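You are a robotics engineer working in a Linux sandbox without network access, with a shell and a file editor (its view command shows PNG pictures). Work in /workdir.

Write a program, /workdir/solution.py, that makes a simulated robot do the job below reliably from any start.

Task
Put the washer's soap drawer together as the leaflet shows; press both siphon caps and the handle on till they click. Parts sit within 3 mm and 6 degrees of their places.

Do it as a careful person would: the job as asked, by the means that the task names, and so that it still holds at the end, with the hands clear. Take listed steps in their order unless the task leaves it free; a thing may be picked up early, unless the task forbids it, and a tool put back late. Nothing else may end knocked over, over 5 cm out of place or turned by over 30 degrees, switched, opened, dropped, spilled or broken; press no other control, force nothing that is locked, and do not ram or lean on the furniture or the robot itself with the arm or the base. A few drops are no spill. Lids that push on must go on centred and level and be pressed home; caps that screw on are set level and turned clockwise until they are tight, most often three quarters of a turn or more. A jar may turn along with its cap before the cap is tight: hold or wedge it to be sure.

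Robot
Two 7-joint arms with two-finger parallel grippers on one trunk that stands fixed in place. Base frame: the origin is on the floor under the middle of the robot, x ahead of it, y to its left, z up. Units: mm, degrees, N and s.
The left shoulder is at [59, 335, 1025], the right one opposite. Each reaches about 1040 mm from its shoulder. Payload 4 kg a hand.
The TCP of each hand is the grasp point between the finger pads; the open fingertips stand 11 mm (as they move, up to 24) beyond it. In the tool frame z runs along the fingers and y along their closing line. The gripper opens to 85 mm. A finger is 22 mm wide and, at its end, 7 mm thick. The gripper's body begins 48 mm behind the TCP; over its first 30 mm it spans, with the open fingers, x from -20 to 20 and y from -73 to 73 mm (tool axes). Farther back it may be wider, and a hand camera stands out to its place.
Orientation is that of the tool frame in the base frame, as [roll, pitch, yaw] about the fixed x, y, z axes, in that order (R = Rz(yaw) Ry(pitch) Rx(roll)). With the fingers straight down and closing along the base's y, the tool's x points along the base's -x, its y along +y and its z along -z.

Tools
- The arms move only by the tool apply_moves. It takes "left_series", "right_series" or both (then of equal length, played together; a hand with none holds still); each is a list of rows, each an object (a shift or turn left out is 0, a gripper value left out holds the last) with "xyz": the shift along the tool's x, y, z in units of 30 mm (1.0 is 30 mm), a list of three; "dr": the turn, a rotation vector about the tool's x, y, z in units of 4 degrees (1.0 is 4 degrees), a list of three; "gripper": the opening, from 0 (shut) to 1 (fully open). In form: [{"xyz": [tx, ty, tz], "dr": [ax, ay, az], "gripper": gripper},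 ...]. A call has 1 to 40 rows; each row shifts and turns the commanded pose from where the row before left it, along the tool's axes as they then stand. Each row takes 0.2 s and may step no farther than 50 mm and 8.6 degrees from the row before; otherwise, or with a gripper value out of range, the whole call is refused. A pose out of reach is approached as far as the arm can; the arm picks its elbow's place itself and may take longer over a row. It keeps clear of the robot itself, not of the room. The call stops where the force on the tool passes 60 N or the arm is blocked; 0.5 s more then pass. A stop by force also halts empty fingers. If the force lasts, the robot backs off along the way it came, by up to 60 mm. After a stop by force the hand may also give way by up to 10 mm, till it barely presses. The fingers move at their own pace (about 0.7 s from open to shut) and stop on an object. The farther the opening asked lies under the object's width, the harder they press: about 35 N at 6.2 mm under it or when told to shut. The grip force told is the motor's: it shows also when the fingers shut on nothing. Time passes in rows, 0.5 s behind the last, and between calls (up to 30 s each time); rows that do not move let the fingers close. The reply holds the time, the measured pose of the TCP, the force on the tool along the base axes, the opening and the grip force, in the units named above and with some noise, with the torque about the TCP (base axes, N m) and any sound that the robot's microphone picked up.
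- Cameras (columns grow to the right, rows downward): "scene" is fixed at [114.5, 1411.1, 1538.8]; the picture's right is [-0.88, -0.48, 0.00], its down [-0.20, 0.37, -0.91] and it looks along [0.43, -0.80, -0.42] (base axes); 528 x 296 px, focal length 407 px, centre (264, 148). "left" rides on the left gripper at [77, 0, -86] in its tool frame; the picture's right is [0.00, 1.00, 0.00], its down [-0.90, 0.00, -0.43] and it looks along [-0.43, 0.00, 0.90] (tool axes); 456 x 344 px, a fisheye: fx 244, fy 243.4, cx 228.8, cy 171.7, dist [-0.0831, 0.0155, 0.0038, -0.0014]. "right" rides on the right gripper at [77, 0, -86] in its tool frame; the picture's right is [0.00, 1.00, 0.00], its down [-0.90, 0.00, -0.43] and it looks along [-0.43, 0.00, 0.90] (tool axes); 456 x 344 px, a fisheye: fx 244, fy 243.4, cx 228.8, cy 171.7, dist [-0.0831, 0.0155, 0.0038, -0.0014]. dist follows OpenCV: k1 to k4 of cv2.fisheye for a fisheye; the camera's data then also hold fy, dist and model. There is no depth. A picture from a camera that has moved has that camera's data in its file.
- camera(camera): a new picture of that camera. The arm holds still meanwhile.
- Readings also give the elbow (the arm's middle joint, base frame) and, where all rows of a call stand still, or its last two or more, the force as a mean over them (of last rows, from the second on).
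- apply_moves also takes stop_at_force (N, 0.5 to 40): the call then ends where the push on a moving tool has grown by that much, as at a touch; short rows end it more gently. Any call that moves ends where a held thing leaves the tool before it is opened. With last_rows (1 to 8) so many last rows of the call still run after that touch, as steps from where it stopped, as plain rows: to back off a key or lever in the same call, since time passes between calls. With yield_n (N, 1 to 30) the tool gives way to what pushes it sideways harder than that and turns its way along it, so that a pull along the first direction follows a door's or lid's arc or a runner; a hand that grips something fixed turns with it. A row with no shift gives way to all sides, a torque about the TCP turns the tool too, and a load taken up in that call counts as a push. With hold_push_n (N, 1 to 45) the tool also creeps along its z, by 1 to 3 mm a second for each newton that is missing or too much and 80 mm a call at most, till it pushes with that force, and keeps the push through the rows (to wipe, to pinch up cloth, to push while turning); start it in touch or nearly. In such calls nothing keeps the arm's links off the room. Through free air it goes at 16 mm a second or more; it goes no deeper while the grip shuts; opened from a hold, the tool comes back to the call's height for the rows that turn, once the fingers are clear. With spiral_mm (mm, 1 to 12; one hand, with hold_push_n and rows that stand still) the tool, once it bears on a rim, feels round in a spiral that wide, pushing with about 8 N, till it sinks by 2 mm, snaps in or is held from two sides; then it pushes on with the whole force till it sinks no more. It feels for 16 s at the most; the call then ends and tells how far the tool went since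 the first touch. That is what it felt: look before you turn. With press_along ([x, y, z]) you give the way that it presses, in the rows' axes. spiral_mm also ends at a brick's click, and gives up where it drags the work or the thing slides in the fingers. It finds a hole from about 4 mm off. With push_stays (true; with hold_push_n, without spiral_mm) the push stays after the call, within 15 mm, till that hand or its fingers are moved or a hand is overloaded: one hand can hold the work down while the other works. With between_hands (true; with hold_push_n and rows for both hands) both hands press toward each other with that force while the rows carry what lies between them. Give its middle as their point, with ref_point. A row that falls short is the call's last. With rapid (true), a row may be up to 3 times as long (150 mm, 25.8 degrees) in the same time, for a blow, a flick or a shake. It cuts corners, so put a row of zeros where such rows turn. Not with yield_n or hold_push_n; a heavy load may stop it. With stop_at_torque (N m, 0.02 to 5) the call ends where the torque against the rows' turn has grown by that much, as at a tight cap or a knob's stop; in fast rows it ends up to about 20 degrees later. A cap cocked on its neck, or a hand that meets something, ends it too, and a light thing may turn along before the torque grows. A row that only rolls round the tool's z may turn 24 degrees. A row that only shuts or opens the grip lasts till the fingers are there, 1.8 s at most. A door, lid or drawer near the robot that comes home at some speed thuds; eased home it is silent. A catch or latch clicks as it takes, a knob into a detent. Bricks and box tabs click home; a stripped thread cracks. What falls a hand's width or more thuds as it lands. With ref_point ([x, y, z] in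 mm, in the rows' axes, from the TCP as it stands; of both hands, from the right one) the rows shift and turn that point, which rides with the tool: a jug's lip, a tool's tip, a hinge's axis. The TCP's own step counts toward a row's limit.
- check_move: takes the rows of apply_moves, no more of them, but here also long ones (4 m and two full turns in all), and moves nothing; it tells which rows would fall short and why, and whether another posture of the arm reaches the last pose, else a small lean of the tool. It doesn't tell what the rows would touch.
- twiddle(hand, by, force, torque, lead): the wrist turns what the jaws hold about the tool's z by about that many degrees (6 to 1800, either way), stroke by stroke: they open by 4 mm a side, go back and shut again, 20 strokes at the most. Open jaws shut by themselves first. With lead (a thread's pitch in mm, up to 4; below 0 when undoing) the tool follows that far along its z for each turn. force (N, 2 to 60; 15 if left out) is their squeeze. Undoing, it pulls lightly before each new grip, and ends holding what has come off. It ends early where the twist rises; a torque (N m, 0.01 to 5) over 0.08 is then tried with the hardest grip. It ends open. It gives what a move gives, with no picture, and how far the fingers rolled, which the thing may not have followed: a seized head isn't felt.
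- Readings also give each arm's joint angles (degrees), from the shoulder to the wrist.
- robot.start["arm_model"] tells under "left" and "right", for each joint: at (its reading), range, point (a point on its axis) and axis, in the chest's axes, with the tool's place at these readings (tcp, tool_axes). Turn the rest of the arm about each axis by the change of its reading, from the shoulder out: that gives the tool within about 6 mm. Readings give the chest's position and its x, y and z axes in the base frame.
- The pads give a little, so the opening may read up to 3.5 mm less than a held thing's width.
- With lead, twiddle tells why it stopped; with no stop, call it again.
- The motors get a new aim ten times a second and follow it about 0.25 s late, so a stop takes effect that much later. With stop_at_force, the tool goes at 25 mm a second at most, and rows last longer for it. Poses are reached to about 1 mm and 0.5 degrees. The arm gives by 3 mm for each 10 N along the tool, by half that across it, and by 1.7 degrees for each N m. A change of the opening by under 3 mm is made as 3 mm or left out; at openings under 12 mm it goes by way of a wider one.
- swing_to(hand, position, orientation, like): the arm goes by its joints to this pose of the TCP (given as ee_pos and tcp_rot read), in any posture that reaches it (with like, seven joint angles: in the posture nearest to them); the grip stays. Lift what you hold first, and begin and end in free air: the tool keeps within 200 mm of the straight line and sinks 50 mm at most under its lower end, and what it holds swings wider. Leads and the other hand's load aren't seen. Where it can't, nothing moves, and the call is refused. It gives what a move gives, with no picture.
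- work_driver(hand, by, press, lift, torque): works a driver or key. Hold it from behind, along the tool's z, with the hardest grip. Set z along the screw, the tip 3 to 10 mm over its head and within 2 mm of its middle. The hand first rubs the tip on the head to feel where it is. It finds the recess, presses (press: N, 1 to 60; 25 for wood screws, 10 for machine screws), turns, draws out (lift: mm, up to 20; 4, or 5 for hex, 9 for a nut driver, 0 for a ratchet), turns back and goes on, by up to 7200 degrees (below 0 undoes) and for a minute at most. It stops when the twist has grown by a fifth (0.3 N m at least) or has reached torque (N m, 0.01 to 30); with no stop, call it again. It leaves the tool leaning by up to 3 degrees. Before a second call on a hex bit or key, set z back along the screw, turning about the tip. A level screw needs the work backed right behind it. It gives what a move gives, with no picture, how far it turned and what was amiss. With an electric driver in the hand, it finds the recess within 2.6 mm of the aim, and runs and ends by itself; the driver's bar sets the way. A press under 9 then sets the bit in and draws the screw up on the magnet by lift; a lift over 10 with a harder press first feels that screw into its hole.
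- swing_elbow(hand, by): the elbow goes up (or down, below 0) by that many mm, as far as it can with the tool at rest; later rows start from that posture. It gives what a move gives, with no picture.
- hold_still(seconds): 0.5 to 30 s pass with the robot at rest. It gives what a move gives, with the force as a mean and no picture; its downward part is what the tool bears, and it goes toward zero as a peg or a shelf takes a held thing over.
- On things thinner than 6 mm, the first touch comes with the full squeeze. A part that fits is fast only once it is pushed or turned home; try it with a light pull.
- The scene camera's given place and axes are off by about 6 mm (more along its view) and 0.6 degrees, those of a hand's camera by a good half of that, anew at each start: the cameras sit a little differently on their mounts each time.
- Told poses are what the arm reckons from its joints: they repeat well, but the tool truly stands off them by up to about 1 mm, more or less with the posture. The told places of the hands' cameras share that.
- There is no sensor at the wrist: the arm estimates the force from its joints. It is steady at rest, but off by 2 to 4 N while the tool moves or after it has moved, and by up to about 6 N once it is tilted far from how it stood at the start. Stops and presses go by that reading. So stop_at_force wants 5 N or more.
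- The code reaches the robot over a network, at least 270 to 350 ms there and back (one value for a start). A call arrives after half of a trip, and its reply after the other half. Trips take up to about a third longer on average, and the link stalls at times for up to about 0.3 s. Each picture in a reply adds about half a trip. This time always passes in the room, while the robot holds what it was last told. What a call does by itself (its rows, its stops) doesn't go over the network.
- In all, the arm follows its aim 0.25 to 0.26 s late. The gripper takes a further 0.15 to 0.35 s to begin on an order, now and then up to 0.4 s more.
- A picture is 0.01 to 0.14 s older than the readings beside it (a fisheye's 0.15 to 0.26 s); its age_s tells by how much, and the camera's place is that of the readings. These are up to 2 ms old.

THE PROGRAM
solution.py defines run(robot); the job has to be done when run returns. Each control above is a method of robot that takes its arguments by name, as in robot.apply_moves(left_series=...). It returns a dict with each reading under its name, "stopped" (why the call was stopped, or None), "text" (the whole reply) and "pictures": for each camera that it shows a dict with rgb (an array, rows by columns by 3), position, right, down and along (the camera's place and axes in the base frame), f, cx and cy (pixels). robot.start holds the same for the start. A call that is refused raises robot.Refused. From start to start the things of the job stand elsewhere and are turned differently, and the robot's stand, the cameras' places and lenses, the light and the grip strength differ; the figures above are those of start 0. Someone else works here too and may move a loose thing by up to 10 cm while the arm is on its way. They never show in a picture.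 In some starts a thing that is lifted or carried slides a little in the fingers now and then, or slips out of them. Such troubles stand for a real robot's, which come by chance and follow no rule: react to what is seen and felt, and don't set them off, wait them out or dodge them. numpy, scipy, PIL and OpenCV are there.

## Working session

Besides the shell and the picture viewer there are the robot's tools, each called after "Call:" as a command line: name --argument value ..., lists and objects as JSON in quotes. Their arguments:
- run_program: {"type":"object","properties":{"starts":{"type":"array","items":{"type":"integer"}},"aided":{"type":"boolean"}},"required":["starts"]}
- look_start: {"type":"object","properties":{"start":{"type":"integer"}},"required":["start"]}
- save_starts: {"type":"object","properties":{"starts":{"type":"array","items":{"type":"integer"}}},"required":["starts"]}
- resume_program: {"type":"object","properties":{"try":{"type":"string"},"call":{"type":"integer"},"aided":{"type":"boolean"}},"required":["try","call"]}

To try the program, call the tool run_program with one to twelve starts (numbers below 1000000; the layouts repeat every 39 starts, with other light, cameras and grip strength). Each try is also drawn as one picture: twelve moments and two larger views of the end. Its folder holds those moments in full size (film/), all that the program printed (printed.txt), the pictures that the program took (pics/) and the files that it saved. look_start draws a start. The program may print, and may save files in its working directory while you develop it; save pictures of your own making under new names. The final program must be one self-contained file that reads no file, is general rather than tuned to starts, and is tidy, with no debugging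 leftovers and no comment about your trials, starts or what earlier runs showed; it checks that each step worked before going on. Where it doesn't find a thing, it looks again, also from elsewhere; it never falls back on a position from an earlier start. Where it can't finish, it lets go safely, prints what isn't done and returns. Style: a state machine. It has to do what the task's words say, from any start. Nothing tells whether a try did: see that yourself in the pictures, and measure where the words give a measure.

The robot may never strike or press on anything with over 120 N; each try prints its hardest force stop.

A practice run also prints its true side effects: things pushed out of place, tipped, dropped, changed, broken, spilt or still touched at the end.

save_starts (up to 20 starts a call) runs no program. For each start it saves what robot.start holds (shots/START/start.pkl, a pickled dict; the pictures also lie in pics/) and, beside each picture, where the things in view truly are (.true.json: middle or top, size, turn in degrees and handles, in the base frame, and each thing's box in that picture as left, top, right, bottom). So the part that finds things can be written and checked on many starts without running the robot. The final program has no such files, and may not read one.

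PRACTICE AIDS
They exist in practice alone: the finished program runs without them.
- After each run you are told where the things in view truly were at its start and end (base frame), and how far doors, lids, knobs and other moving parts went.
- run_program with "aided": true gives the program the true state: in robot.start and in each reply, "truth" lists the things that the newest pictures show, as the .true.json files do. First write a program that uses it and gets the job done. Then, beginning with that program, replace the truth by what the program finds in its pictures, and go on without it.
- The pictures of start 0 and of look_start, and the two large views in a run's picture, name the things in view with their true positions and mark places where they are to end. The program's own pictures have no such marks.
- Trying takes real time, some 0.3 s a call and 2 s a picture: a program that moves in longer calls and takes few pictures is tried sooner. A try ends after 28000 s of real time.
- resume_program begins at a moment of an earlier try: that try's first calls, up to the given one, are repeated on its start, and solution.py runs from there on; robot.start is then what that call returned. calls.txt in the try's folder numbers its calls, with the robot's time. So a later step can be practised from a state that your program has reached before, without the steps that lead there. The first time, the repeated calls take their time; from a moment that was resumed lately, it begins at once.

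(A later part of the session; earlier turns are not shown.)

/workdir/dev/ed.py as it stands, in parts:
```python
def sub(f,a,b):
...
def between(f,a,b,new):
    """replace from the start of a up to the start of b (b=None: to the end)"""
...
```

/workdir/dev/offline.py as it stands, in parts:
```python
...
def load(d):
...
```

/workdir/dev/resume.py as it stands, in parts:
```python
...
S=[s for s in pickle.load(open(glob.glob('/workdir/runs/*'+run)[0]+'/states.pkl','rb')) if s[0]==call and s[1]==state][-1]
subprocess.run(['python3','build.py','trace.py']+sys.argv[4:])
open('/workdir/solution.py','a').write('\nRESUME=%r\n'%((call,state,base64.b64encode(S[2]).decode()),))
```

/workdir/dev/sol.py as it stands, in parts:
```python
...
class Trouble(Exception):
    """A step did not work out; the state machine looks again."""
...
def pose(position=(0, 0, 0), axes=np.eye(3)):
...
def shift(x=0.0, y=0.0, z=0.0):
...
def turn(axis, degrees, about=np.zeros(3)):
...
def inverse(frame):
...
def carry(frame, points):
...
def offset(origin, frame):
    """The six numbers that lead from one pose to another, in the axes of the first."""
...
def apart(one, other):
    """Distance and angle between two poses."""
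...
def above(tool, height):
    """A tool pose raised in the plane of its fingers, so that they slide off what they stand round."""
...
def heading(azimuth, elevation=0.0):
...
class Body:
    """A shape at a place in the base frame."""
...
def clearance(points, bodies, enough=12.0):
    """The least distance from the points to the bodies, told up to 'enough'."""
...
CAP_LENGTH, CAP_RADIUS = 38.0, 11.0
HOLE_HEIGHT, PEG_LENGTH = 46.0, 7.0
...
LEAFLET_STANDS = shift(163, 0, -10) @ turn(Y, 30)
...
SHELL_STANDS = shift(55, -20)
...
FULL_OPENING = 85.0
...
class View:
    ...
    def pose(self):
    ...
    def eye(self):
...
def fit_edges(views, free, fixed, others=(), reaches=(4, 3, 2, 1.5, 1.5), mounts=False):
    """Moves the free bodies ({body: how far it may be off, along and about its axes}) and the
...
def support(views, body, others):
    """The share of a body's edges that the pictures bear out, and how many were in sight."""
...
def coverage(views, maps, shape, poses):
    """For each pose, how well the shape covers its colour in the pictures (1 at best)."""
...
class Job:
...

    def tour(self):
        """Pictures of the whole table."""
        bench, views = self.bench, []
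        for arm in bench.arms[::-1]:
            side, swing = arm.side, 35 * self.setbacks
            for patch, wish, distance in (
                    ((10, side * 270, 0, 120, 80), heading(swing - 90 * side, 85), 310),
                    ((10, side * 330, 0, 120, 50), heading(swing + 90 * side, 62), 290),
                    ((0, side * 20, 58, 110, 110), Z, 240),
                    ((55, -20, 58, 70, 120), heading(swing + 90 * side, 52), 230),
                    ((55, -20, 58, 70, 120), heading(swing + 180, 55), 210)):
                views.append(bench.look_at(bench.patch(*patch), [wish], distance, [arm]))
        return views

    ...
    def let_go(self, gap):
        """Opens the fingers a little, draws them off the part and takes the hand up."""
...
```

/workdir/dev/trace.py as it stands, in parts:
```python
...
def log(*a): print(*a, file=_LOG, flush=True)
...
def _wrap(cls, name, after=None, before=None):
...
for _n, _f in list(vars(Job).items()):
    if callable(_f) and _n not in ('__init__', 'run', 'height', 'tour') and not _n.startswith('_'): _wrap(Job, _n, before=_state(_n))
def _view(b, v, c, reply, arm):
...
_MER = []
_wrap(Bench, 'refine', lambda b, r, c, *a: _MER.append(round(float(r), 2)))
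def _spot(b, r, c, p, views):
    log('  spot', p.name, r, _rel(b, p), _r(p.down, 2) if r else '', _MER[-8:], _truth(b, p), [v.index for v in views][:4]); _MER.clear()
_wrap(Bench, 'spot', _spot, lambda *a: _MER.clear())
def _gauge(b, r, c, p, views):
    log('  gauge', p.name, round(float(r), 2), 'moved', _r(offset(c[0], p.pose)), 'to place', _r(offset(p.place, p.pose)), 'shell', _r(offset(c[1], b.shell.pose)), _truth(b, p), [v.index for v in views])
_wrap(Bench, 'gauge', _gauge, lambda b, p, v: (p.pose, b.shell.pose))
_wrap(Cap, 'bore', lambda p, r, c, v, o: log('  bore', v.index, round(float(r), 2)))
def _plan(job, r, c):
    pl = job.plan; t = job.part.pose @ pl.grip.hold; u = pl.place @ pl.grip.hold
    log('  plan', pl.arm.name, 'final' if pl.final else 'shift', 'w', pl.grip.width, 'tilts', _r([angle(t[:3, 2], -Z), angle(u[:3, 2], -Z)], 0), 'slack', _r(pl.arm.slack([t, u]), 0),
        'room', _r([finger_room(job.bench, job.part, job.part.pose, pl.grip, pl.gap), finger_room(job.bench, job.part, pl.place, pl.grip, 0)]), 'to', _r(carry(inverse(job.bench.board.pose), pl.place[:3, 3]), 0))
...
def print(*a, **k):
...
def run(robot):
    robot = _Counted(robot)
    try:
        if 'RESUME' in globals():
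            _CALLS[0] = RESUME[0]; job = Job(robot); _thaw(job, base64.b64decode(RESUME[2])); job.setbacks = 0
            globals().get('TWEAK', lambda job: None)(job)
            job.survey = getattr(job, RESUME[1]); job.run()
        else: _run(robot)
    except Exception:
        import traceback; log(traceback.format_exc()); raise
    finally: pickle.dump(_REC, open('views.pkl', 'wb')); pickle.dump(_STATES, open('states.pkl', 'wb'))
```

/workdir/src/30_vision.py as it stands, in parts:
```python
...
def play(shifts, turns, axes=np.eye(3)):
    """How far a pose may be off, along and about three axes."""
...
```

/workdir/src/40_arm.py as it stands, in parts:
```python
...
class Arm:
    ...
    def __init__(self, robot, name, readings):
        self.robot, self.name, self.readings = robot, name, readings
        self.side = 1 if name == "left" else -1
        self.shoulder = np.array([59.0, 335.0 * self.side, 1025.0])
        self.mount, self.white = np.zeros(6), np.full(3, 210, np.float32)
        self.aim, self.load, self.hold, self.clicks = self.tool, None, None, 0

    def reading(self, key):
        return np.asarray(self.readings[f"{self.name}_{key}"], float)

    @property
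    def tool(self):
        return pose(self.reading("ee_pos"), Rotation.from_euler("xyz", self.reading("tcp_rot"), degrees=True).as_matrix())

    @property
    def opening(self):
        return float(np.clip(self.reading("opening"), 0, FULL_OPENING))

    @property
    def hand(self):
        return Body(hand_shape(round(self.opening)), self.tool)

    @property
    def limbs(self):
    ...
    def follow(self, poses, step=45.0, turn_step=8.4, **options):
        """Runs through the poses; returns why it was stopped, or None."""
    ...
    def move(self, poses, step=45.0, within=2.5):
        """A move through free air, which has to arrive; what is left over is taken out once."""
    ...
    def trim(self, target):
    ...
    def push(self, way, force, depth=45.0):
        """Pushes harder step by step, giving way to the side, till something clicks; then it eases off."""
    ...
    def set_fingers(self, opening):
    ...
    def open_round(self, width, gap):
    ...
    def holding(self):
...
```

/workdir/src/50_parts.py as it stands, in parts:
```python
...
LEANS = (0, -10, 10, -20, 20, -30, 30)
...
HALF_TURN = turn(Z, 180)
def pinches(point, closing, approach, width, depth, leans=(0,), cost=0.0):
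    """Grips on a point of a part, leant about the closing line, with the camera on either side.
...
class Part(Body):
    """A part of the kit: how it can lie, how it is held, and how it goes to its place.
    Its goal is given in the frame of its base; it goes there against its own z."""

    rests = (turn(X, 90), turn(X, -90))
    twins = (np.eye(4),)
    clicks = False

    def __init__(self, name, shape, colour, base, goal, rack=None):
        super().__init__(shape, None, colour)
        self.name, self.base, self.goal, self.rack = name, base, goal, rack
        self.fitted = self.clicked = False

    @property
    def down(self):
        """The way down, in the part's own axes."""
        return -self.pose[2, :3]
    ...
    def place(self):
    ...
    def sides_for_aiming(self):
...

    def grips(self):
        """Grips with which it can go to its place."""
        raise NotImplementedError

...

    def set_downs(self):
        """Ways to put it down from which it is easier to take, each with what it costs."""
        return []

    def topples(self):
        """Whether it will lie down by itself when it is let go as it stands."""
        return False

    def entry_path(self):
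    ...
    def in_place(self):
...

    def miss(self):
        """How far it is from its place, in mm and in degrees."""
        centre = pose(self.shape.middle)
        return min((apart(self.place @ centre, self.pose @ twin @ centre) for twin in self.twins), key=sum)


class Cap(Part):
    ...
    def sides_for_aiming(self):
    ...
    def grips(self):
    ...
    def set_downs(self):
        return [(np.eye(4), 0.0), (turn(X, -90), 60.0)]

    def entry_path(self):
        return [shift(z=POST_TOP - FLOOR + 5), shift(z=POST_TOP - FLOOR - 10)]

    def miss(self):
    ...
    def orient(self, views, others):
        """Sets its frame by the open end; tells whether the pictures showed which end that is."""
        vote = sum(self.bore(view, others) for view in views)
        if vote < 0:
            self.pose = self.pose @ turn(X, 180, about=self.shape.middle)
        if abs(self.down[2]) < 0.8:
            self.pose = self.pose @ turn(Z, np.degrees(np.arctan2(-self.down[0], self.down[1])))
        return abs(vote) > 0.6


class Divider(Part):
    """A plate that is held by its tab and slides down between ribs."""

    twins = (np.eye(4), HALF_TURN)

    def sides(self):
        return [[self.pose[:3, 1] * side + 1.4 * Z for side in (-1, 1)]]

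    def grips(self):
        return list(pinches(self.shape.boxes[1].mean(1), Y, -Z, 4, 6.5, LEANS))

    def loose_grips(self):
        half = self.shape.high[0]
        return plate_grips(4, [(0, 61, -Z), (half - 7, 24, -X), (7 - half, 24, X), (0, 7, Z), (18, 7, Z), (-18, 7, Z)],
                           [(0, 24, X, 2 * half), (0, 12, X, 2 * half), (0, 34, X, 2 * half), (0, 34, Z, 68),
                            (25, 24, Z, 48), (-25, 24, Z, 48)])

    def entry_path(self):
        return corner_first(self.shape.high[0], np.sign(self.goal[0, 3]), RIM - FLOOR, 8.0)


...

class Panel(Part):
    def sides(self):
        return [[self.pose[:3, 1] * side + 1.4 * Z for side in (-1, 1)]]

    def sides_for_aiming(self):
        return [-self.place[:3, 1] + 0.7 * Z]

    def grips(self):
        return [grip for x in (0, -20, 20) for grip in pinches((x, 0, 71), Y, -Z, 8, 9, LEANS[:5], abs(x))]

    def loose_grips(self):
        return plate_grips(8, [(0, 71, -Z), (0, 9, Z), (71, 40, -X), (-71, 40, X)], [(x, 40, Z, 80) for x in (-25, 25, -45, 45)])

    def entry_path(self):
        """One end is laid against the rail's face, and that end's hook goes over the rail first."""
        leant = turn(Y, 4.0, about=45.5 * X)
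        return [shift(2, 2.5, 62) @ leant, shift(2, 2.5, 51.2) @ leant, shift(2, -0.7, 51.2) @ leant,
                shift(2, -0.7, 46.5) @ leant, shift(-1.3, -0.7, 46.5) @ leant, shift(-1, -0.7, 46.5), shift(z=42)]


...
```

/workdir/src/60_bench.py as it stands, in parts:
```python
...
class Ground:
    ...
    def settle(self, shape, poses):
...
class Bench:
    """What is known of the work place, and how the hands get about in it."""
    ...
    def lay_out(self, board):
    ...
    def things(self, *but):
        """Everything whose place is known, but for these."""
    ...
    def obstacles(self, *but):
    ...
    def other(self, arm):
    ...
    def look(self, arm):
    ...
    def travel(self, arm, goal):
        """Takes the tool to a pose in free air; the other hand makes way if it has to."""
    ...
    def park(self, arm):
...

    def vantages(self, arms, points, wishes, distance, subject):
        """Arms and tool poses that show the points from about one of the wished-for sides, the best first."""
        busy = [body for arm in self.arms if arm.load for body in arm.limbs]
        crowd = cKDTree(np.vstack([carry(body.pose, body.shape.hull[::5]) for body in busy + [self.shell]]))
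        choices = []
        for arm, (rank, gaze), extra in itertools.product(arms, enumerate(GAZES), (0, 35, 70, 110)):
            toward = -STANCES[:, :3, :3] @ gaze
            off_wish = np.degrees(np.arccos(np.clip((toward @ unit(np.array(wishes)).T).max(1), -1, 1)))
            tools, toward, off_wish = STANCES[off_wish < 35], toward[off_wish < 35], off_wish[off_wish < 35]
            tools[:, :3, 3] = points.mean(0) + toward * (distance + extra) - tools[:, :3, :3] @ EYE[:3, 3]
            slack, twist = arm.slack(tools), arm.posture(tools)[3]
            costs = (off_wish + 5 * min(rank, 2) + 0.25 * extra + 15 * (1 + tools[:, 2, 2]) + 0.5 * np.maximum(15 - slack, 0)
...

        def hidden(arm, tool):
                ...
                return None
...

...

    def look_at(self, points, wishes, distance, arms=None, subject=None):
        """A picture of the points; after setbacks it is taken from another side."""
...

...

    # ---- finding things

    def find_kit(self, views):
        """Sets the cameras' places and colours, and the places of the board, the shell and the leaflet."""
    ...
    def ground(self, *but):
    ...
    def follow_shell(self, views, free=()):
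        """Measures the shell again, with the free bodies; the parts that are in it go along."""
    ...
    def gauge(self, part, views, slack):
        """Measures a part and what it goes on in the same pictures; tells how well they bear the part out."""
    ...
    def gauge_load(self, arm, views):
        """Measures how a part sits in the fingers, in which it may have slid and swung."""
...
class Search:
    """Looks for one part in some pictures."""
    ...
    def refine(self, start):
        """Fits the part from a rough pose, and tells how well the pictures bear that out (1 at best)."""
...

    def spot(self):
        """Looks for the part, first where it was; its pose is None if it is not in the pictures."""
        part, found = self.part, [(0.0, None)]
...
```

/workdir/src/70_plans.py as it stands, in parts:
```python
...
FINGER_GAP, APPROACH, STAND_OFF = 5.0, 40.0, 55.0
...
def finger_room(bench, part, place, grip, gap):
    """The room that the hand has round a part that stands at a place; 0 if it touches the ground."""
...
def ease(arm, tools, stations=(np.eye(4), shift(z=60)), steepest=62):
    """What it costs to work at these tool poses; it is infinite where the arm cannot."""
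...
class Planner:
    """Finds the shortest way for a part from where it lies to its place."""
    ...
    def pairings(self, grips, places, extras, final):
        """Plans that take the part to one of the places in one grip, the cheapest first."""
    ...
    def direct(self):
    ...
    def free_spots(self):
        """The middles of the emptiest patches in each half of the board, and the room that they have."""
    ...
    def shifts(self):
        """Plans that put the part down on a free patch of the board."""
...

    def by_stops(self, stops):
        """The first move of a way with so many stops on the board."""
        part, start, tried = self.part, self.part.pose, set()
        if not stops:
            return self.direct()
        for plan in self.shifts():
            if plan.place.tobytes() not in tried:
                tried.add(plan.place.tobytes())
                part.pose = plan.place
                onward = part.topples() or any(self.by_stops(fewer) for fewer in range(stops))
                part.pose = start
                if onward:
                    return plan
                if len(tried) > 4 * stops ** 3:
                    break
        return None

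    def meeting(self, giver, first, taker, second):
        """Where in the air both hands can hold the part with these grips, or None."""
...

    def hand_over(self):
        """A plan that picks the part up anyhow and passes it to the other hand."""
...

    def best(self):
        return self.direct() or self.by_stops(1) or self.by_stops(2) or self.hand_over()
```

```bash
cd /workdir/dev; python3 - <<'E'
from ed import *
between('70_plans.py','    def by_stops(self, stops):','    def meeting','''    def by_stops(self, stops):
        """The first move of a way with so many stops on the board."""
        part, start, tried = self.part, self.part.pose, set()
        if not stops:
            return self.direct() or (self.hand_over() if part.passes else None)
        for plan in self.shifts():
            if plan.place.tobytes() not in tried:
                tried.add(plan.place.tobytes())
                part.pose = plan.place
                onward = part.topples() or any(self.by_stops(fewer) for fewer in range(stops))
                part.pose = start
                if onward:
                    return plan
                if len(tried) > 4 * stops ** 3:
                    break
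        return None

''')
between('70_plans.py','    def best(self):',None,'''    def best(self):
        return self.by_stops(0) or self.by_stops(1) or self.by_stops(2)

    def prod(self):
        """A plan to push the part home with the shut fingers."""
        return next(self.pairings(self.part.prods(), self.part.pose[None], np.zeros(1), False), None)


''')
sub('50_parts.py','''    clicks = False

    def __init__''','''    clicks = passes = False

    def __init__''')
sub('50_parts.py','''        """Ways to put it down from which it is easier to take, each with what it costs."""
        return []
''','''        """Ways to put it down from which it is easier to take, each with what it costs."""
        return [(rest, 0.0) for rest in self.rests]

    def prods(self):
        """Poses of the shut fingers just behind it, from which they can push it home."""
        return []
''')
sub('50_parts.py','''    def set_downs(self):
        return [(np.eye(4), 0.0)]

    def entry_path(self):
        return [shift(z=14)''','''    @property
    def passes(self):
        return self.down[2] > -0.7

    def entry_path(self):
        return [shift(z=14)''')
between('50_parts.py','class Divider(Part):','    def grips(self):\n        return list(pinches(self.shape.boxes[1]','''class Plate(Part):
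    """A part that stands on its edge in a rack, and is held at the top by its faces."""

    passes = True

    def sides(self):
        return [[self.pose[:3, 1] * side + 1.4 * Z for side in (-1, 1)]] if self.down[2] < -0.98 else super().sides()


class Divider(Plate):
    """A plate that is held by its tab and slides down between ribs."""

    twins = (np.eye(4), HALF_TURN)

''')
sub('50_parts.py','''class Panel(Part):
    def sides(self):
        return [[self.pose[:3, 1] * side + 1.4 * Z for side in (-1, 1)]]

''','''class Panel(Plate):
''')
sub('50_parts.py','''        return [(np.eye(4), 0.0), (turn(X, -90), 60.0)]
''','''        return [(np.eye(4), 0.0), (turn(X, -90), 60.0)]

    def prods(self):
        return [grip for yaw in range(0, 180, 30) for grip in pinches((0, 0, CAP_LENGTH + 5), heading(yaw), -Z, 0, 0, LEANS[:5])]
''')
sub('50_parts.py','''    def topples(self):
        return 0.5 <''','''    def prods(self):
        return list(pinches((0, 0, 54), Z, Y * np.sign(self.down[1]), 0, 6))

    def topples(self):
        return 0.5 <''')
sub('50_parts.py','''    def miss(self):
        """How far''','''    def engaged(self):
        """Whether it sits on its post or in its holes, pressed home or not."""
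        x, y, z = carry(inverse(self.place), self.middle) - self.shape.middle
        return self.clicks and np.hypot(x, y) < 3.5 and z < PEG_LENGTH and self.miss()[1] < 9

    def miss(self):
        """How far''')
sub('50_parts.py','''        return abs(vote) > 0.6
''','''        return abs(vote) > 0.5
''')
sub('60_bench.py','''    def spot(self):
        """Looks for''','''    def confirm(self):
        """Whether the part lies about as it was thought to; it is then measured."""
        before = self.part.pose
        if self.refine(before) > 0.62 and apart(before, self.part.pose)[0] < 12:
            return True
        self.part.pose = before
        return False

    def spot(self):
        """Looks for''')
E
cat > ../src/80_job.py <<'E'
# ------------------------------------------------------------------ the job

CLOSE_LOOK, MOST_SETBACKS, MOST_MOVES = 175.0, 10, 14


class Job:
    """The state machine: each state is a method that returns the next one."""

    def __init__(self, robot):
        self.bench = Bench(robot)
        self.part = self.plan = self.arm = None
        self.views, self.surveyed, self.moves, self.fumbles = [], False, 0, 0

    def run(self):
        state = self.find_board
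        while state:
            try:
                state = state()
            except (Trouble, self.bench.robot.Refused) as trouble:
                print(f"{state.__name__}: {trouble}")
                self.bench.unrest += 1
                state = self.recover if self.bench.unrest < MOST_SETBACKS + 5 else None
        missing = [part.name for part in self.bench.parts if not part.fitted]
        print("Not done: " + ", ".join(missing) if missing else "The drawer is put together.")

    @property
    def due(self):
        """The part that comes next in the leaflet."""
        return next((part for part in self.bench.parts if not part.fitted), None)

    @property
    def worn_out(self):
        return self.bench.unrest >= MOST_SETBACKS or self.moves > MOST_MOVES

    # ---- finding the kit

    def find_board(self):
        bench = self.bench
        for arm in bench.arms if bench.unrest else ():
            arm.move([shift(0, 30 * arm.side, 20) @ arm.aim @ turn(Z, 15)])
        self.views += [bench.look(arm) for arm in bench.arms]
        board = find_board(self.views)
        if board is None:
            raise Trouble("the board is not in sight")
        bench.lay_out(board)
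        bench.shell.pose, bench.leaflet.pose = board @ SHELL_STANDS, board @ shift(y=-40) @ LEAFLET_STANDS
        return self.survey

    def survey(self):
        bench, views = self.bench, self.bench.tour()
        bench.find_kit(self.views + views)
        self.views, self.surveyed = views, True
        for part in bench.parts:
            part.pose = None if part.rack is None else bench.board.pose @ part.rack
        return self.take_stock

    def search(self):
        self.views = self.bench.tour()
        return self.take_stock

    def take_stock(self):
        """Finds the loose parts; the big ones, and those whose place is known, go first."""
        loose = [part for part in self.bench.parts if not part.fitted]
        for part in sorted(loose, key=lambda part: (isinstance(part, Handle) or part.pose is None, -len(part.shape.hull))):
            Search(self.bench, part, self.views).spot()
        if self.due.pose is None:
            raise Trouble(f"the {self.due.name} is nowhere to be seen")
        return self.choose_part

    # ---- taking a part

    def choose_part(self):
        """The part that is due, or one that lies in its way."""
        if self.worn_out or self.due is None:
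            return self.finish
        if self.due.pose is None:
            return self.search
        self.part = self.bench.blocker(self.due) or self.due
        self.moves += 1
        return self.find

    def find(self):
        bench, part = self.bench, self.part
        self.views = [bench.look_at(part.marks(), wishes, CLOSE_LOOK, subject=part) for wishes in part.sides()]
        return self.size_up if Search(bench, part, self.views).confirm() else self.look_round

    def look_round(self):
        """Looks from three more sides round the spot where the part should have been."""
        bench, part, spot = self.bench, self.part, self.part.middle
        points = spot + np.array(list(itertools.product((-35, 0, 35), (-35, 0, 35), (0,))))
        self.views += [bench.look_at(points, [heading(azimuth, 60)], 205, subject=part) for azimuth in (180, 70, -70)]
        found = Search(bench, part, self.views).spot()
        return self.size_up if found and np.linalg.norm(part.middle - spot) < 50 else self.choose_part

    def size_up(self):
        bench, part = self.bench, self.part
        if part is not self.due and part is not bench.blocker(self.due):
            return self.choose_part
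        if isinstance(part, Cap) and not part.orient(self.views, bench.things(part)):
            ends = [part.pose[:3, 2] * side + 0.8 * Z for side in (-1, 1)]
            self.views += [bench.look_at(part.marks(), [end], CLOSE_LOOK, subject=part) for end in ends if end[2] > 0]
            if not part.orient(self.views, bench.things(part)) and part.down[2] < -0.8:
                raise Trouble("it is not plain which end of the cap is open")
        if part.engaged() and not (part.clicked and part.in_place()):
            return self.press_home
        return self.done if part.in_place() else self.choose_grip

    def choose_grip(self):
        planner = Planner(self.bench, self.part)
        self.plan = planner.best() if self.part is self.due else next(planner.shifts(), None)
        if self.plan is None:
            raise Trouble(f"there is no way to take the {self.part.name}")
        self.fumbles = 0
        return self.reach

    def reach(self):
        """Brings the open fingers over the part and makes sure that it is still there."""
        bench, part, arm, grip = self.bench, self.part, self.plan.arm, self.plan.grip
        arm.open_round(grip.width, self.plan.gap)
        bench.travel(arm, above(part.pose @ grip.hold, APPROACH))
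        view, before = bench.look(arm), part.pose
        if not Search(bench, part, [view]).bears_out():
            raise Trouble(f"the {part.name} is not where it was")
        Search(bench, part, self.views + [view]).refine(before)
        return self.take

    def take(self):
        bench, part, arm, grip = self.bench, self.part, self.plan.arm, self.plan.grip
        grasp = part.pose @ grip.hold
        arm.trim(above(grasp, APPROACH - 15))
        self.close_on(grasp, above(grasp, APPROACH))
        others = bench.obstacles(part)
        height = next((height for height in (25, 45, 70) if bench.room(arm, above(grasp, height), others) > 4), 90)
        if arm.follow([above(grasp, height)], step=5, stop_at_force=20):
            raise Trouble(f"the {part.name} does not come free")
        return self.carry_on

    def close_on(self, grasp, way_back):
        part, plan, arm = self.part, self.plan, self.plan.arm
        arm.way_back = way_back
        if arm.follow([grasp], step=5, stop_at_force=10):
            raise Trouble(f"the fingers met something on the way to the {part.name}")
        arm.grasp(part, plan.grip.width)
        twin = inverse(part.place) @ plan.place if plan.final else np.eye(4)
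        arm.load, arm.hold, arm.way_back, self.arm = part, twin @ plan.grip.hold, None, arm

    def carry_on(self):
        return self.aim if self.plan.final else self.pass_on if self.plan.onward else self.set_down

    def set_down(self):
        bench, arm = self.bench, self.arm
        down = self.plan.place @ arm.hold
        bench.travel(arm, shift(z=25) @ down)
        arm.trim(shift(z=12) @ down)
        arm.follow([shift(z=-0.5) @ down], step=2, stop_at_force=7)
        bench.let_go(arm, FINGER_GAP, above(arm.aim, APPROACH))
        return self.choose_part

    def pass_on(self):
        """Holds the part out to the other hand, which takes it as it is needed."""
        bench, part, giver, onward = self.bench, self.part, self.arm, self.plan.onward
        taker, hold, plan = onward.arm, onward.grip.hold, self.plan
        bench.travel(giver, plan.place @ giver.hold)
        taker.open_round(onward.grip.width, onward.gap)
        bench.travel(taker, part.pose @ hold @ shift(z=-STAND_OFF))
        bench.gauge_load(giver, [bench.look(arm) for arm in bench.arms])
        way_back = part.pose @ hold @ shift(z=-STAND_OFF)
        taker.trim(part.pose @ hold @ shift(z=-30))
        self.plan = onward
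        try:
            self.close_on(part.pose @ hold, way_back)
        except Trouble:
            self.plan = plan
            raise
        bench.let_go(giver, FINGER_GAP, giver.aim @ shift(z=-STAND_OFF))
        return self.aim

    # ---- putting it in

    def aim(self):
        """Holds the part just before its place and measures how it sits in the fingers."""
        bench, part, arm = self.bench, self.part, self.arm
        bench.travel(arm, part.place @ shift(z=6) @ part.entry_path()[0] @ arm.hold)
        marks = np.vstack([part.marks(25), carry(part.place @ part.entry_path()[-1] @ inverse(part.pose), part.marks(8))])
        bench.gauge_load(arm, [bench.look_at(marks, part.sides_for_aiming(), CLOSE_LOOK, subject=part), bench.look(arm)])
        return self.fit

    def height(self):
        """How far the held part still has to go."""
        return offset(self.part.place, self.part.pose)[2]

    def fit(self):
        part, arm, steps = self.part, self.arm, self.part.entry_path()
        path, clicks = [part.place @ step @ arm.hold for step in steps], arm.clicks
        arm.trim(path[0])
        stopped = arm.follow(path[1:], step=1.5, turn_step=1.5, stop_at_force=12)
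        if not stopped and self.height() < steps[-1][2, 3] + 2.5:
            arm.follow([part.place @ shift(z=-0.5) @ arm.hold], step=3, stop_at_force=14)
        part.clicked = part.clicks and arm.clicks > clicks
        if self.height() > (steps[-1][2, 3] + 1 if part.clicks else 2.8):
            arm.follow([pose(part.place[:3, 2] * (steps[0][2, 3] - self.height())) @ arm.tool], step=4)
            raise Trouble(f"the {part.name} does not go in")
        return self.press if part.clicks and not part.clicked else self.release

    def press(self):
        self.part.clicked = self.arm.push(-self.part.place[:3, 2], 50, self.height() + 2.5)
        return self.release

    def release(self):
        arm = self.arm
        room = finger_room(self.bench, self.part, self.part.place, self.plan.grip._replace(hold=arm.hold), 0)
        self.bench.let_go(arm, np.clip(room - 1, 1.7, FINGER_GAP), above(arm.aim, APPROACH))
        return self.check

    def press_home(self):
        """Pushes a part that has not clicked with the shut fingers."""
        bench, part = self.bench, self.part
        plan = Planner(bench, part).prod()
        if plan is None:
            raise Trouble(f"there is no way to push the {part.name}")
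        arm, ready = plan.arm, part.pose @ plan.grip.hold
        arm.set_fingers(0)
        bench.travel(arm, above(ready, APPROACH))
        arm.way_back = above(ready, APPROACH)
        arm.move([ready], step=5, within=0.9)
        arm.push(-part.place[:3, 2], 52, 20)
        part.clicked = True
        arm.move([ready], step=5)
        bench.let_go(arm, 0, arm.way_back)
        return self.check

    def check(self):
        bench, part = self.bench, self.part
        views = [bench.look(arm) for arm in bench.arms]
        bench.follow_shell(views)
        part.pose = part.place
        if bench.gauge(part, views, play(2, 3)) < 0.5 or not part.in_place():
            raise Trouble(f"the {part.name} is not seen in its place")
        return self.done if part.clicks == part.clicked else self.press_home

    def done(self):
        self.part.fitted = True
        self.bench.unrest = self.moves = 0
        return self.choose_part

    # ---- setbacks and the end

    def recover(self):
        """Frees the hands; a part that is still held is tried again a few times before it is laid aside."""
        bench, self.arm = self.bench, None
        if not self.surveyed:
            return None if self.worn_out else self.find_board if bench.board.pose is None else self.survey
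        for arm in bench.arms:
            if arm.load and arm.holding():
                self.arm = arm
            else:
                if arm.load:
                    arm.load.pose = bench.ground(arm.load).settle(arm.load.shape, [arm.load.pose])[0]
                bench.let_go(arm, 2, arm.way_back)
        if self.arm is None:
            return self.choose_part
        self.fumbles += 1
        return self.lay_aside if self.worn_out or self.fumbles > 4 else self.carry_on

    def lay_aside(self):
        part, arm = self.part, self.arm
        places = [pose(spot - part.middle) @ part.pose for spot, _ in Planner(self.bench, part).free_spots()] + [part.pose]
        places = self.bench.ground(part).settle(part.shape, places)
        costs = ease(arm, places[:-1] @ arm.hold, steepest=100)
        self.plan = self.plan._replace(place=places[np.argmin(np.r_[costs, 1e6])], final=False, onward=None)
        return self.set_down

    def finish(self):
        for arm in self.bench.arms:
            self.bench.park(arm)


def run(robot):
    Job(robot).run()
E
python3 - <<'E'
from ed import *
sub('40_arm.py','self.aim, self.load, self.hold, self.clicks = self.tool, None, None, 0','self.aim, self.load, self.hold, self.way_back, self.clicks = self.tool, None, None, None, 0')
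sub('60_bench.py','''    def vantages(self''','''    def let_go(self, arm, gap, way_back):
        """Opens the fingers a little, draws them off what they stand round, and opens them wide above it."""
        arm.load, arm.way_back = None, way_back
        if way_back is not None:
            arm.open_round(arm.opening, gap)
            arm.move([way_back], step=12)
            arm.way_back = None
        if arm.opening < FULL_OPENING - 3:
            arm.follow([shift(z=max(self.board.pose[2, 3] + 125 - arm.aim[2, 3], 0)) @ arm.aim])
            arm.set_fingers(FULL_OPENING)

    def blocker(self, part):
        """A loose part that lies where this one has to go, or None."""
        way = np.vstack([carry(part.place @ step, part.shape.hull) for step in [np.eye(4)] + part.entry_path()])
        loose = [other for other in self.parts if other is not part and not other.fitted and other.pose is not None]
        return next((other for other in loose if clearance(way, [other], 5.0) < 4), None)

    def vantages(self''')
sub('60_bench.py','''    # ---- finding things
''','''    def tour(self):
        """Pictures of the whole table."""
        return [self.look_at(self.patch(*patch), [wish], distance, [arm]) for arm in self.arms[::-1]
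                for patch, wish, distance in (((10, arm.side * 270, 0, 120, 80), heading(-90 * arm.side, 85), 310),
                                              ((10, arm.side * 330, 0, 120, 50), heading(90 * arm.side, 62), 290),
                                              ((0, arm.side * 20, 58, 110, 110), Z, 240),
                                              ((55, -20, 58, 70, 120), heading(90 * arm.side, 52), 230),
                                              ((55, -20, 58, 70, 120), heading(180, 55), 210))]

    # ---- measuring things
''')
sub('60_bench.py','''    def confirm(self):''','''    def bears_out(self):
        """Whether nothing in the pictures speaks against the part's being where it is thought to be."""
        part, views = self.part, [seen.view for seen in self.evidence]
        twin = Body(part.shape, part.pose)
        others = self.bench.things(part)
        fit_edges(views, {twin: play(1.5, 1.5)}, [], others, reaches=(4, 3, 2))
        share, count = support(views, twin, others)
        right, wrong = coverage(self.evidence, part.shape, twin.pose[None])
        return (share > 0.4 or count < 25) and wrong[0] < right[0] + 0.05

    def confirm(self):''')
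s=open('trace.py').read()
s=s.replace("_wrap(Bench, 'refine',","_wrap(Search, 'refine',")
s=s.replace('''def _spot(b, r, c, p, views):
    log('  spot', p.name, r,''','''def _spot(s, r, c):
    b, p, views = s.bench, s.part, [e.view for e in s.evidence]
    log('  spot', p.name, r,''').replace("_wrap(Bench, 'spot', _spot, lambda *a: _MER.clear())","_wrap(Search, 'spot', _spot, lambda *a: _MER.clear()); _wrap(Search, 'confirm', _spot, lambda *a: _MER.clear())")
s=s.replace("def _gauge(b, r, c, p, views):","def _gauge(b, r, c, p, views, slack):").replace("lambda b, p, v: (p.pose, b.shell.pose))","lambda b, p, v, s: (next((a.tool @ inverse(a.hold) for a in b.arms if a.load is p), p.pose), b.shell.pose))")
s=s.replace("('__init__', 'run', 'height', 'tour')","('__init__', 'run', 'height', 'close_on', 'carry_on')").replace("job.setbacks = 0","job.bench.unrest = job.moves = 0").replace("job.survey = getattr","job.find_board = getattr")
s=s.replace("'final' if pl.final else 'shift'","'final' if pl.final else 'pass' if pl.onward else 'shift'")
open('trace.py','w').write(s)
E
sed -i 's/choose_part\\|let_go/choose_part\\|size_up\\|done\\|let_go/' lg; python3 build.py trace.py; cd ..; python3 -m pyflakes dev/sol.py 2>&1 | head; python3 -c "import solution"; rm -f log.txt
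```

```text
python3.13: No module named pyflakes
```

Call:
run_program --starts '[23,8,16]' --aided true

```text
start 23: the program ran to its end; ended at 554 s after 162 calls; force stops 0; side effects: none; picture: runs/014_start23/film.png
truly, at the start (base frame, mm): long divider middle [478.0, 30.0, 785.0], turned -90.0 degrees; short divider middle [663.0, -160.0, 784.0], turned -90.0 degrees; gel flap middle [663.0, -240.0, 784.0], turned -90.0 degrees; sieve middle [563.0, -160.0, 784.0], turned -90.0 degrees; short divider middle [563.0, -240.0, 784.0], turned -90.0 degrees; softener cover middle [515.0, 238.0, 763.0], turned 10.0 degrees; front panel middle [628.0, 350.0, 790.0], turned 180.0 degrees; siphon cap middle [500.0, -194.0, 761.0], turned -13.0 degrees; siphon cap middle [535.0, -119.0, 761.0], turned 76.0 degrees; drawer handle middle [710.0, 319.0, 758.0], turned 180.0 degrees; soap drawer shell middle [633.0, 34.0, 778.0], turned -90.0 degrees; soap drawer job board middle [578.0, 50.0, 752.0], turned -90.0 degrees; soap drawer leaflet middle [835.0, 50.0, 873.0], turned -90.0 degrees
truly, at the end (base frame, mm): long divider middle [478.0, 30.0, 785.0], turned -90.0 degrees; short divider middle [663.0, -160.0, 784.0], turned -90.0 degrees; gel flap middle [663.0, -240.0, 784.0], turned -90.0 degrees; sieve middle [563.0, -160.0, 784.0], turned -90.0 degrees; short divider middle [563.0, -240.0, 784.0], turned -90.0 degrees; softener cover middle [515.0, 238.0, 763.0], turned 10.0 degrees; front panel middle [628.0, 350.0, 790.0], turned 180.0 degrees; siphon cap middle [599.0, 80.0, 775.0], turned -56.0 degrees; siphon cap middle [479.0, 350.0, 769.0], turned 138.0 degrees; drawer handle middle [710.0, 319.0, 758.0],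 turned 180.0 degrees; soap drawer job board middle [578.0, 50.0, 752.0], turned -90.0 degrees; soap drawer shell middle [633.0, 34.0, 778.0], turned -90.0 degrees
reach: the siphon cap is not where it was
set_down: the siphon cap left the fingers
find: there is no place to look from
find: there is no place to look from
find: there is no place to look from
find: there is no place to look from
find: there is no place to look from
find: there is no place to look from
find: there is no place to look from
find: there is no place to look from
find: there is no place to look from
finish: the left hand cannot get out of the way
finish: the left hand cannot get out of the way
finish: the left hand cannot get out of the way
finish: the left hand cannot get out of the way
finish: the left hand cannot get out of the way
Not done: siphon cap, long divider, short divider, short divider, sieve, gel flap, softener cover, front panel, handle

start 8: the program ran to its end; ended at 598 s after 211 calls; force stops 0; side effects: none; picture: runs/014_start8/film.png
truly, at the start (base frame, mm): long divider middle [528.0, 30.0, 785.0], turned -90.0 degrees; short divider middle [713.0, -160.0, 784.0], turned -90.0 degrees; gel flap middle [713.0, -240.0, 784.0], turned -90.0 degrees; sieve middle [613.0, -160.0, 784.0], turned -90.0 degrees; short divider middle [613.0, -240.0, 784.0], turned -90.0 degrees; softener cover middle [555.0, 223.0, 763.0], turned 4.0 degrees; front panel middle [678.0, 350.0, 790.0], turned 180.0 degrees; siphon cap middle [591.0, -281.0, 761.0], turned 134.0 degrees; siphon cap middle [649.0, -210.0, 761.0], turned 18.0 degrees; drawer handle middle [588.0, 299.0, 758.0], turned -13.0 degrees; soap drawer job board middle [628.0, 50.0,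 752.0], turned -90.0 degrees; soap drawer shell middle [683.0, 34.0, 778.0], turned -90.0 degrees
truly, at the end (base frame, mm): long divider middle [684.0, 29.0, 789.0], turned -90.0 degrees; short divider middle [650.0, 49.0, 788.0], turned -90.0 degrees; gel flap middle [713.0, -240.0, 784.0], turned -90.0 degrees; sieve middle [613.0, -160.0, 784.0], turned -90.0 degrees; short divider middle [614.0, -240.0, 784.0], turned -90.0 degrees; softener cover middle [555.0, 223.0, 763.0], turned 4.0 degrees; front panel middle [678.0, 350.0, 790.0], turned 180.0 degrees; siphon cap middle [649.0, 14.0, 775.0], turned -127.0 degrees; siphon cap middle [649.0, 79.0, 775.0], turned -91.0 degrees; drawer handle middle [588.0, 299.0, 758.0], turned -13.0 degrees; soap drawer shell middle [683.0, 33.0, 778.0], turned -90.0 degrees; soap drawer job board middle [628.0, 50.0, 752.0], turned -90.0 degrees; soap drawer leaflet middle [882.0, 29.0, 873.0], turned -89.0 degrees; yellow thread cone middle [678.0, 260.0, 514.0], turned -90.0 degrees; thread stand job board middle [768.0, 50.0, 467.0], turned -90.0 degrees
fit: the siphon cap does not go in
find: the left hand cannot get out of the way
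find: the left hand cannot get out of the way
find: the left hand cannot get out of the way
find: the left hand cannot get out of the way
find: the left hand cannot get out of the way
find: the left hand cannot get out of the way
find: the left hand cannot get out of the way
find: the left hand cannot get out of the way
find: the left hand cannot get out of the way
find: the left hand cannot get out of the way
finish: the left hand cannot get out of the way
finish: the left hand cannot get out of the way
finish: the left hand cannot get out of the way
finish: the left hand cannot get out of the way
finish: the left hand cannot get out of the way
Not done: short divider, sieve, gel flap, softener cover, front panel, handle

start 16: the program ran to its end; ended at 1783 s after 521 calls; force stops 0; side effects: none; picture: runs/014_start16/film.png
truly, at the start (base frame, mm): long divider middle [478.0, 30.0, 785.0], turned -90.0 degrees; short divider middle [663.0, -160.0, 784.0], turned -90.0 degrees; gel flap middle [663.0, -240.0, 784.0], turned -90.0 degrees; sieve middle [563.0, -160.0, 784.0], turned -90.0 degrees; short divider middle [563.0, -240.0, 784.0], turned -90.0 degrees; softener cover middle [487.0, 342.0, 763.0], turned 98.0 degrees; front panel middle [628.0, 350.0, 790.0], turned 180.0 degrees; siphon cap middle [695.0, -320.0, 751.0], turned -119.0 degrees; siphon cap middle [660.0, -198.0, 761.0], turned 0.0 degrees; drawer handle middle [524.0, 224.0, 758.0], turned -163.0 degrees; soap drawer job board middle [578.0, 50.0, 752.0], turned -90.0 degrees; soap drawer shell middle [633.0, 34.0, 778.0], turned -90.0 degrees; soap drawer leaflet middle [832.0, 69.0, 873.0], turned -90.0 degrees
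truly, at the end (base frame, mm): long divider middle [633.0, 30.0, 789.0], turned -90.0 degrees; short divider middle [599.0, 50.0, 788.0], turned -91.0 degrees; gel flap middle [693.0, -243.0, 762.0], turned 0.0 degrees; sieve middle [667.0, -55.0, 788.0], turned -90.0 degrees; short divider middle [599.0, -20.0, 788.0], turned -90.0 degrees; softener cover middle [487.0, 342.0, 763.0], turned 98.0 degrees; front panel middle [628.0, 350.0, 790.0], turned 180.0 degrees; siphon cap middle [599.0, 15.0, 775.0], turned 98.0 degrees; siphon cap middle [599.0, 80.0, 775.0], turned -150.0 degrees; drawer handle middle [524.0, 224.0, 758.0], turned -163.0 degrees
fit: the short divider does not go in
check: the short divider is not seen in its place
take_stock: the gel flap is nowhere to be seen
take_stock: the gel flap is nowhere to be seen
take_stock: the gel flap is nowhere to be seen
take_stock: the gel flap is nowhere to be seen
take_stock: the gel flap is nowhere to be seen
take_stock: the gel flap is nowhere to be seen
take_stock: the gel flap is nowhere to be seen
take_stock: the gel flap is nowhere to be seen
take_stock: the gel flap is nowhere to be seen
take_stock: the gel flap is nowhere to be seen
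Not done: gel flap, softener cover, front panel, handle
```

```bash
cd /workdir; ls; ls dev runs; wc -l src/*
```

```text
dev
pics
runs
shots
solution.py
src
src_v1
start0
tmp
tools_view.py
dev:
base.py
build.py
cal.pkl
cal4.pkl
dims.py
e1.py
e2.py
e3.py
ed.py
f1.py
fitlib.py
kit.pkl
lg
mounts.pkl
offline.py
ortho.py
pv.pkl
resume.py
sheet.py
sol.py
t_board.py
t_cache.py
t_cal.py
t_col.py
t_cover.py
t_crop.py
t_d1.py
t_find.py
t_lay.py
t_pads.py
t_pads2.py
t_pads3.py
t_pads4.py
t_pads5.py
t_pads6.py
t_pads7.py
t_plan.py
t_post.py
t_rand.py
t_s.py
t_syn.py
trace.py
vis.py
x_collect.py
x_jit.py

runs:
003_start4
004_start4
005_start4
006_start0
007_start1
007_start10
007_start12
007_start13
007_start17
007_start2
007_start22
007_start25
007_start28
007_start3
007_start6
007_start7
008_start12
009_start12
010_start12
010_start4
011_start12
011_start4
012_start23
012_start9
013_start23
014_start16
014_start23
014_start8
   97 src/10_head.py
  260 src/20_shapes.py
  288 src/30_vision.py
  158 src/40_arm.py
  313 src/50_parts.py
  391 src/60_bench.py
  161 src/70_plans.py
  279 src/80_job.py
 1947 total
```

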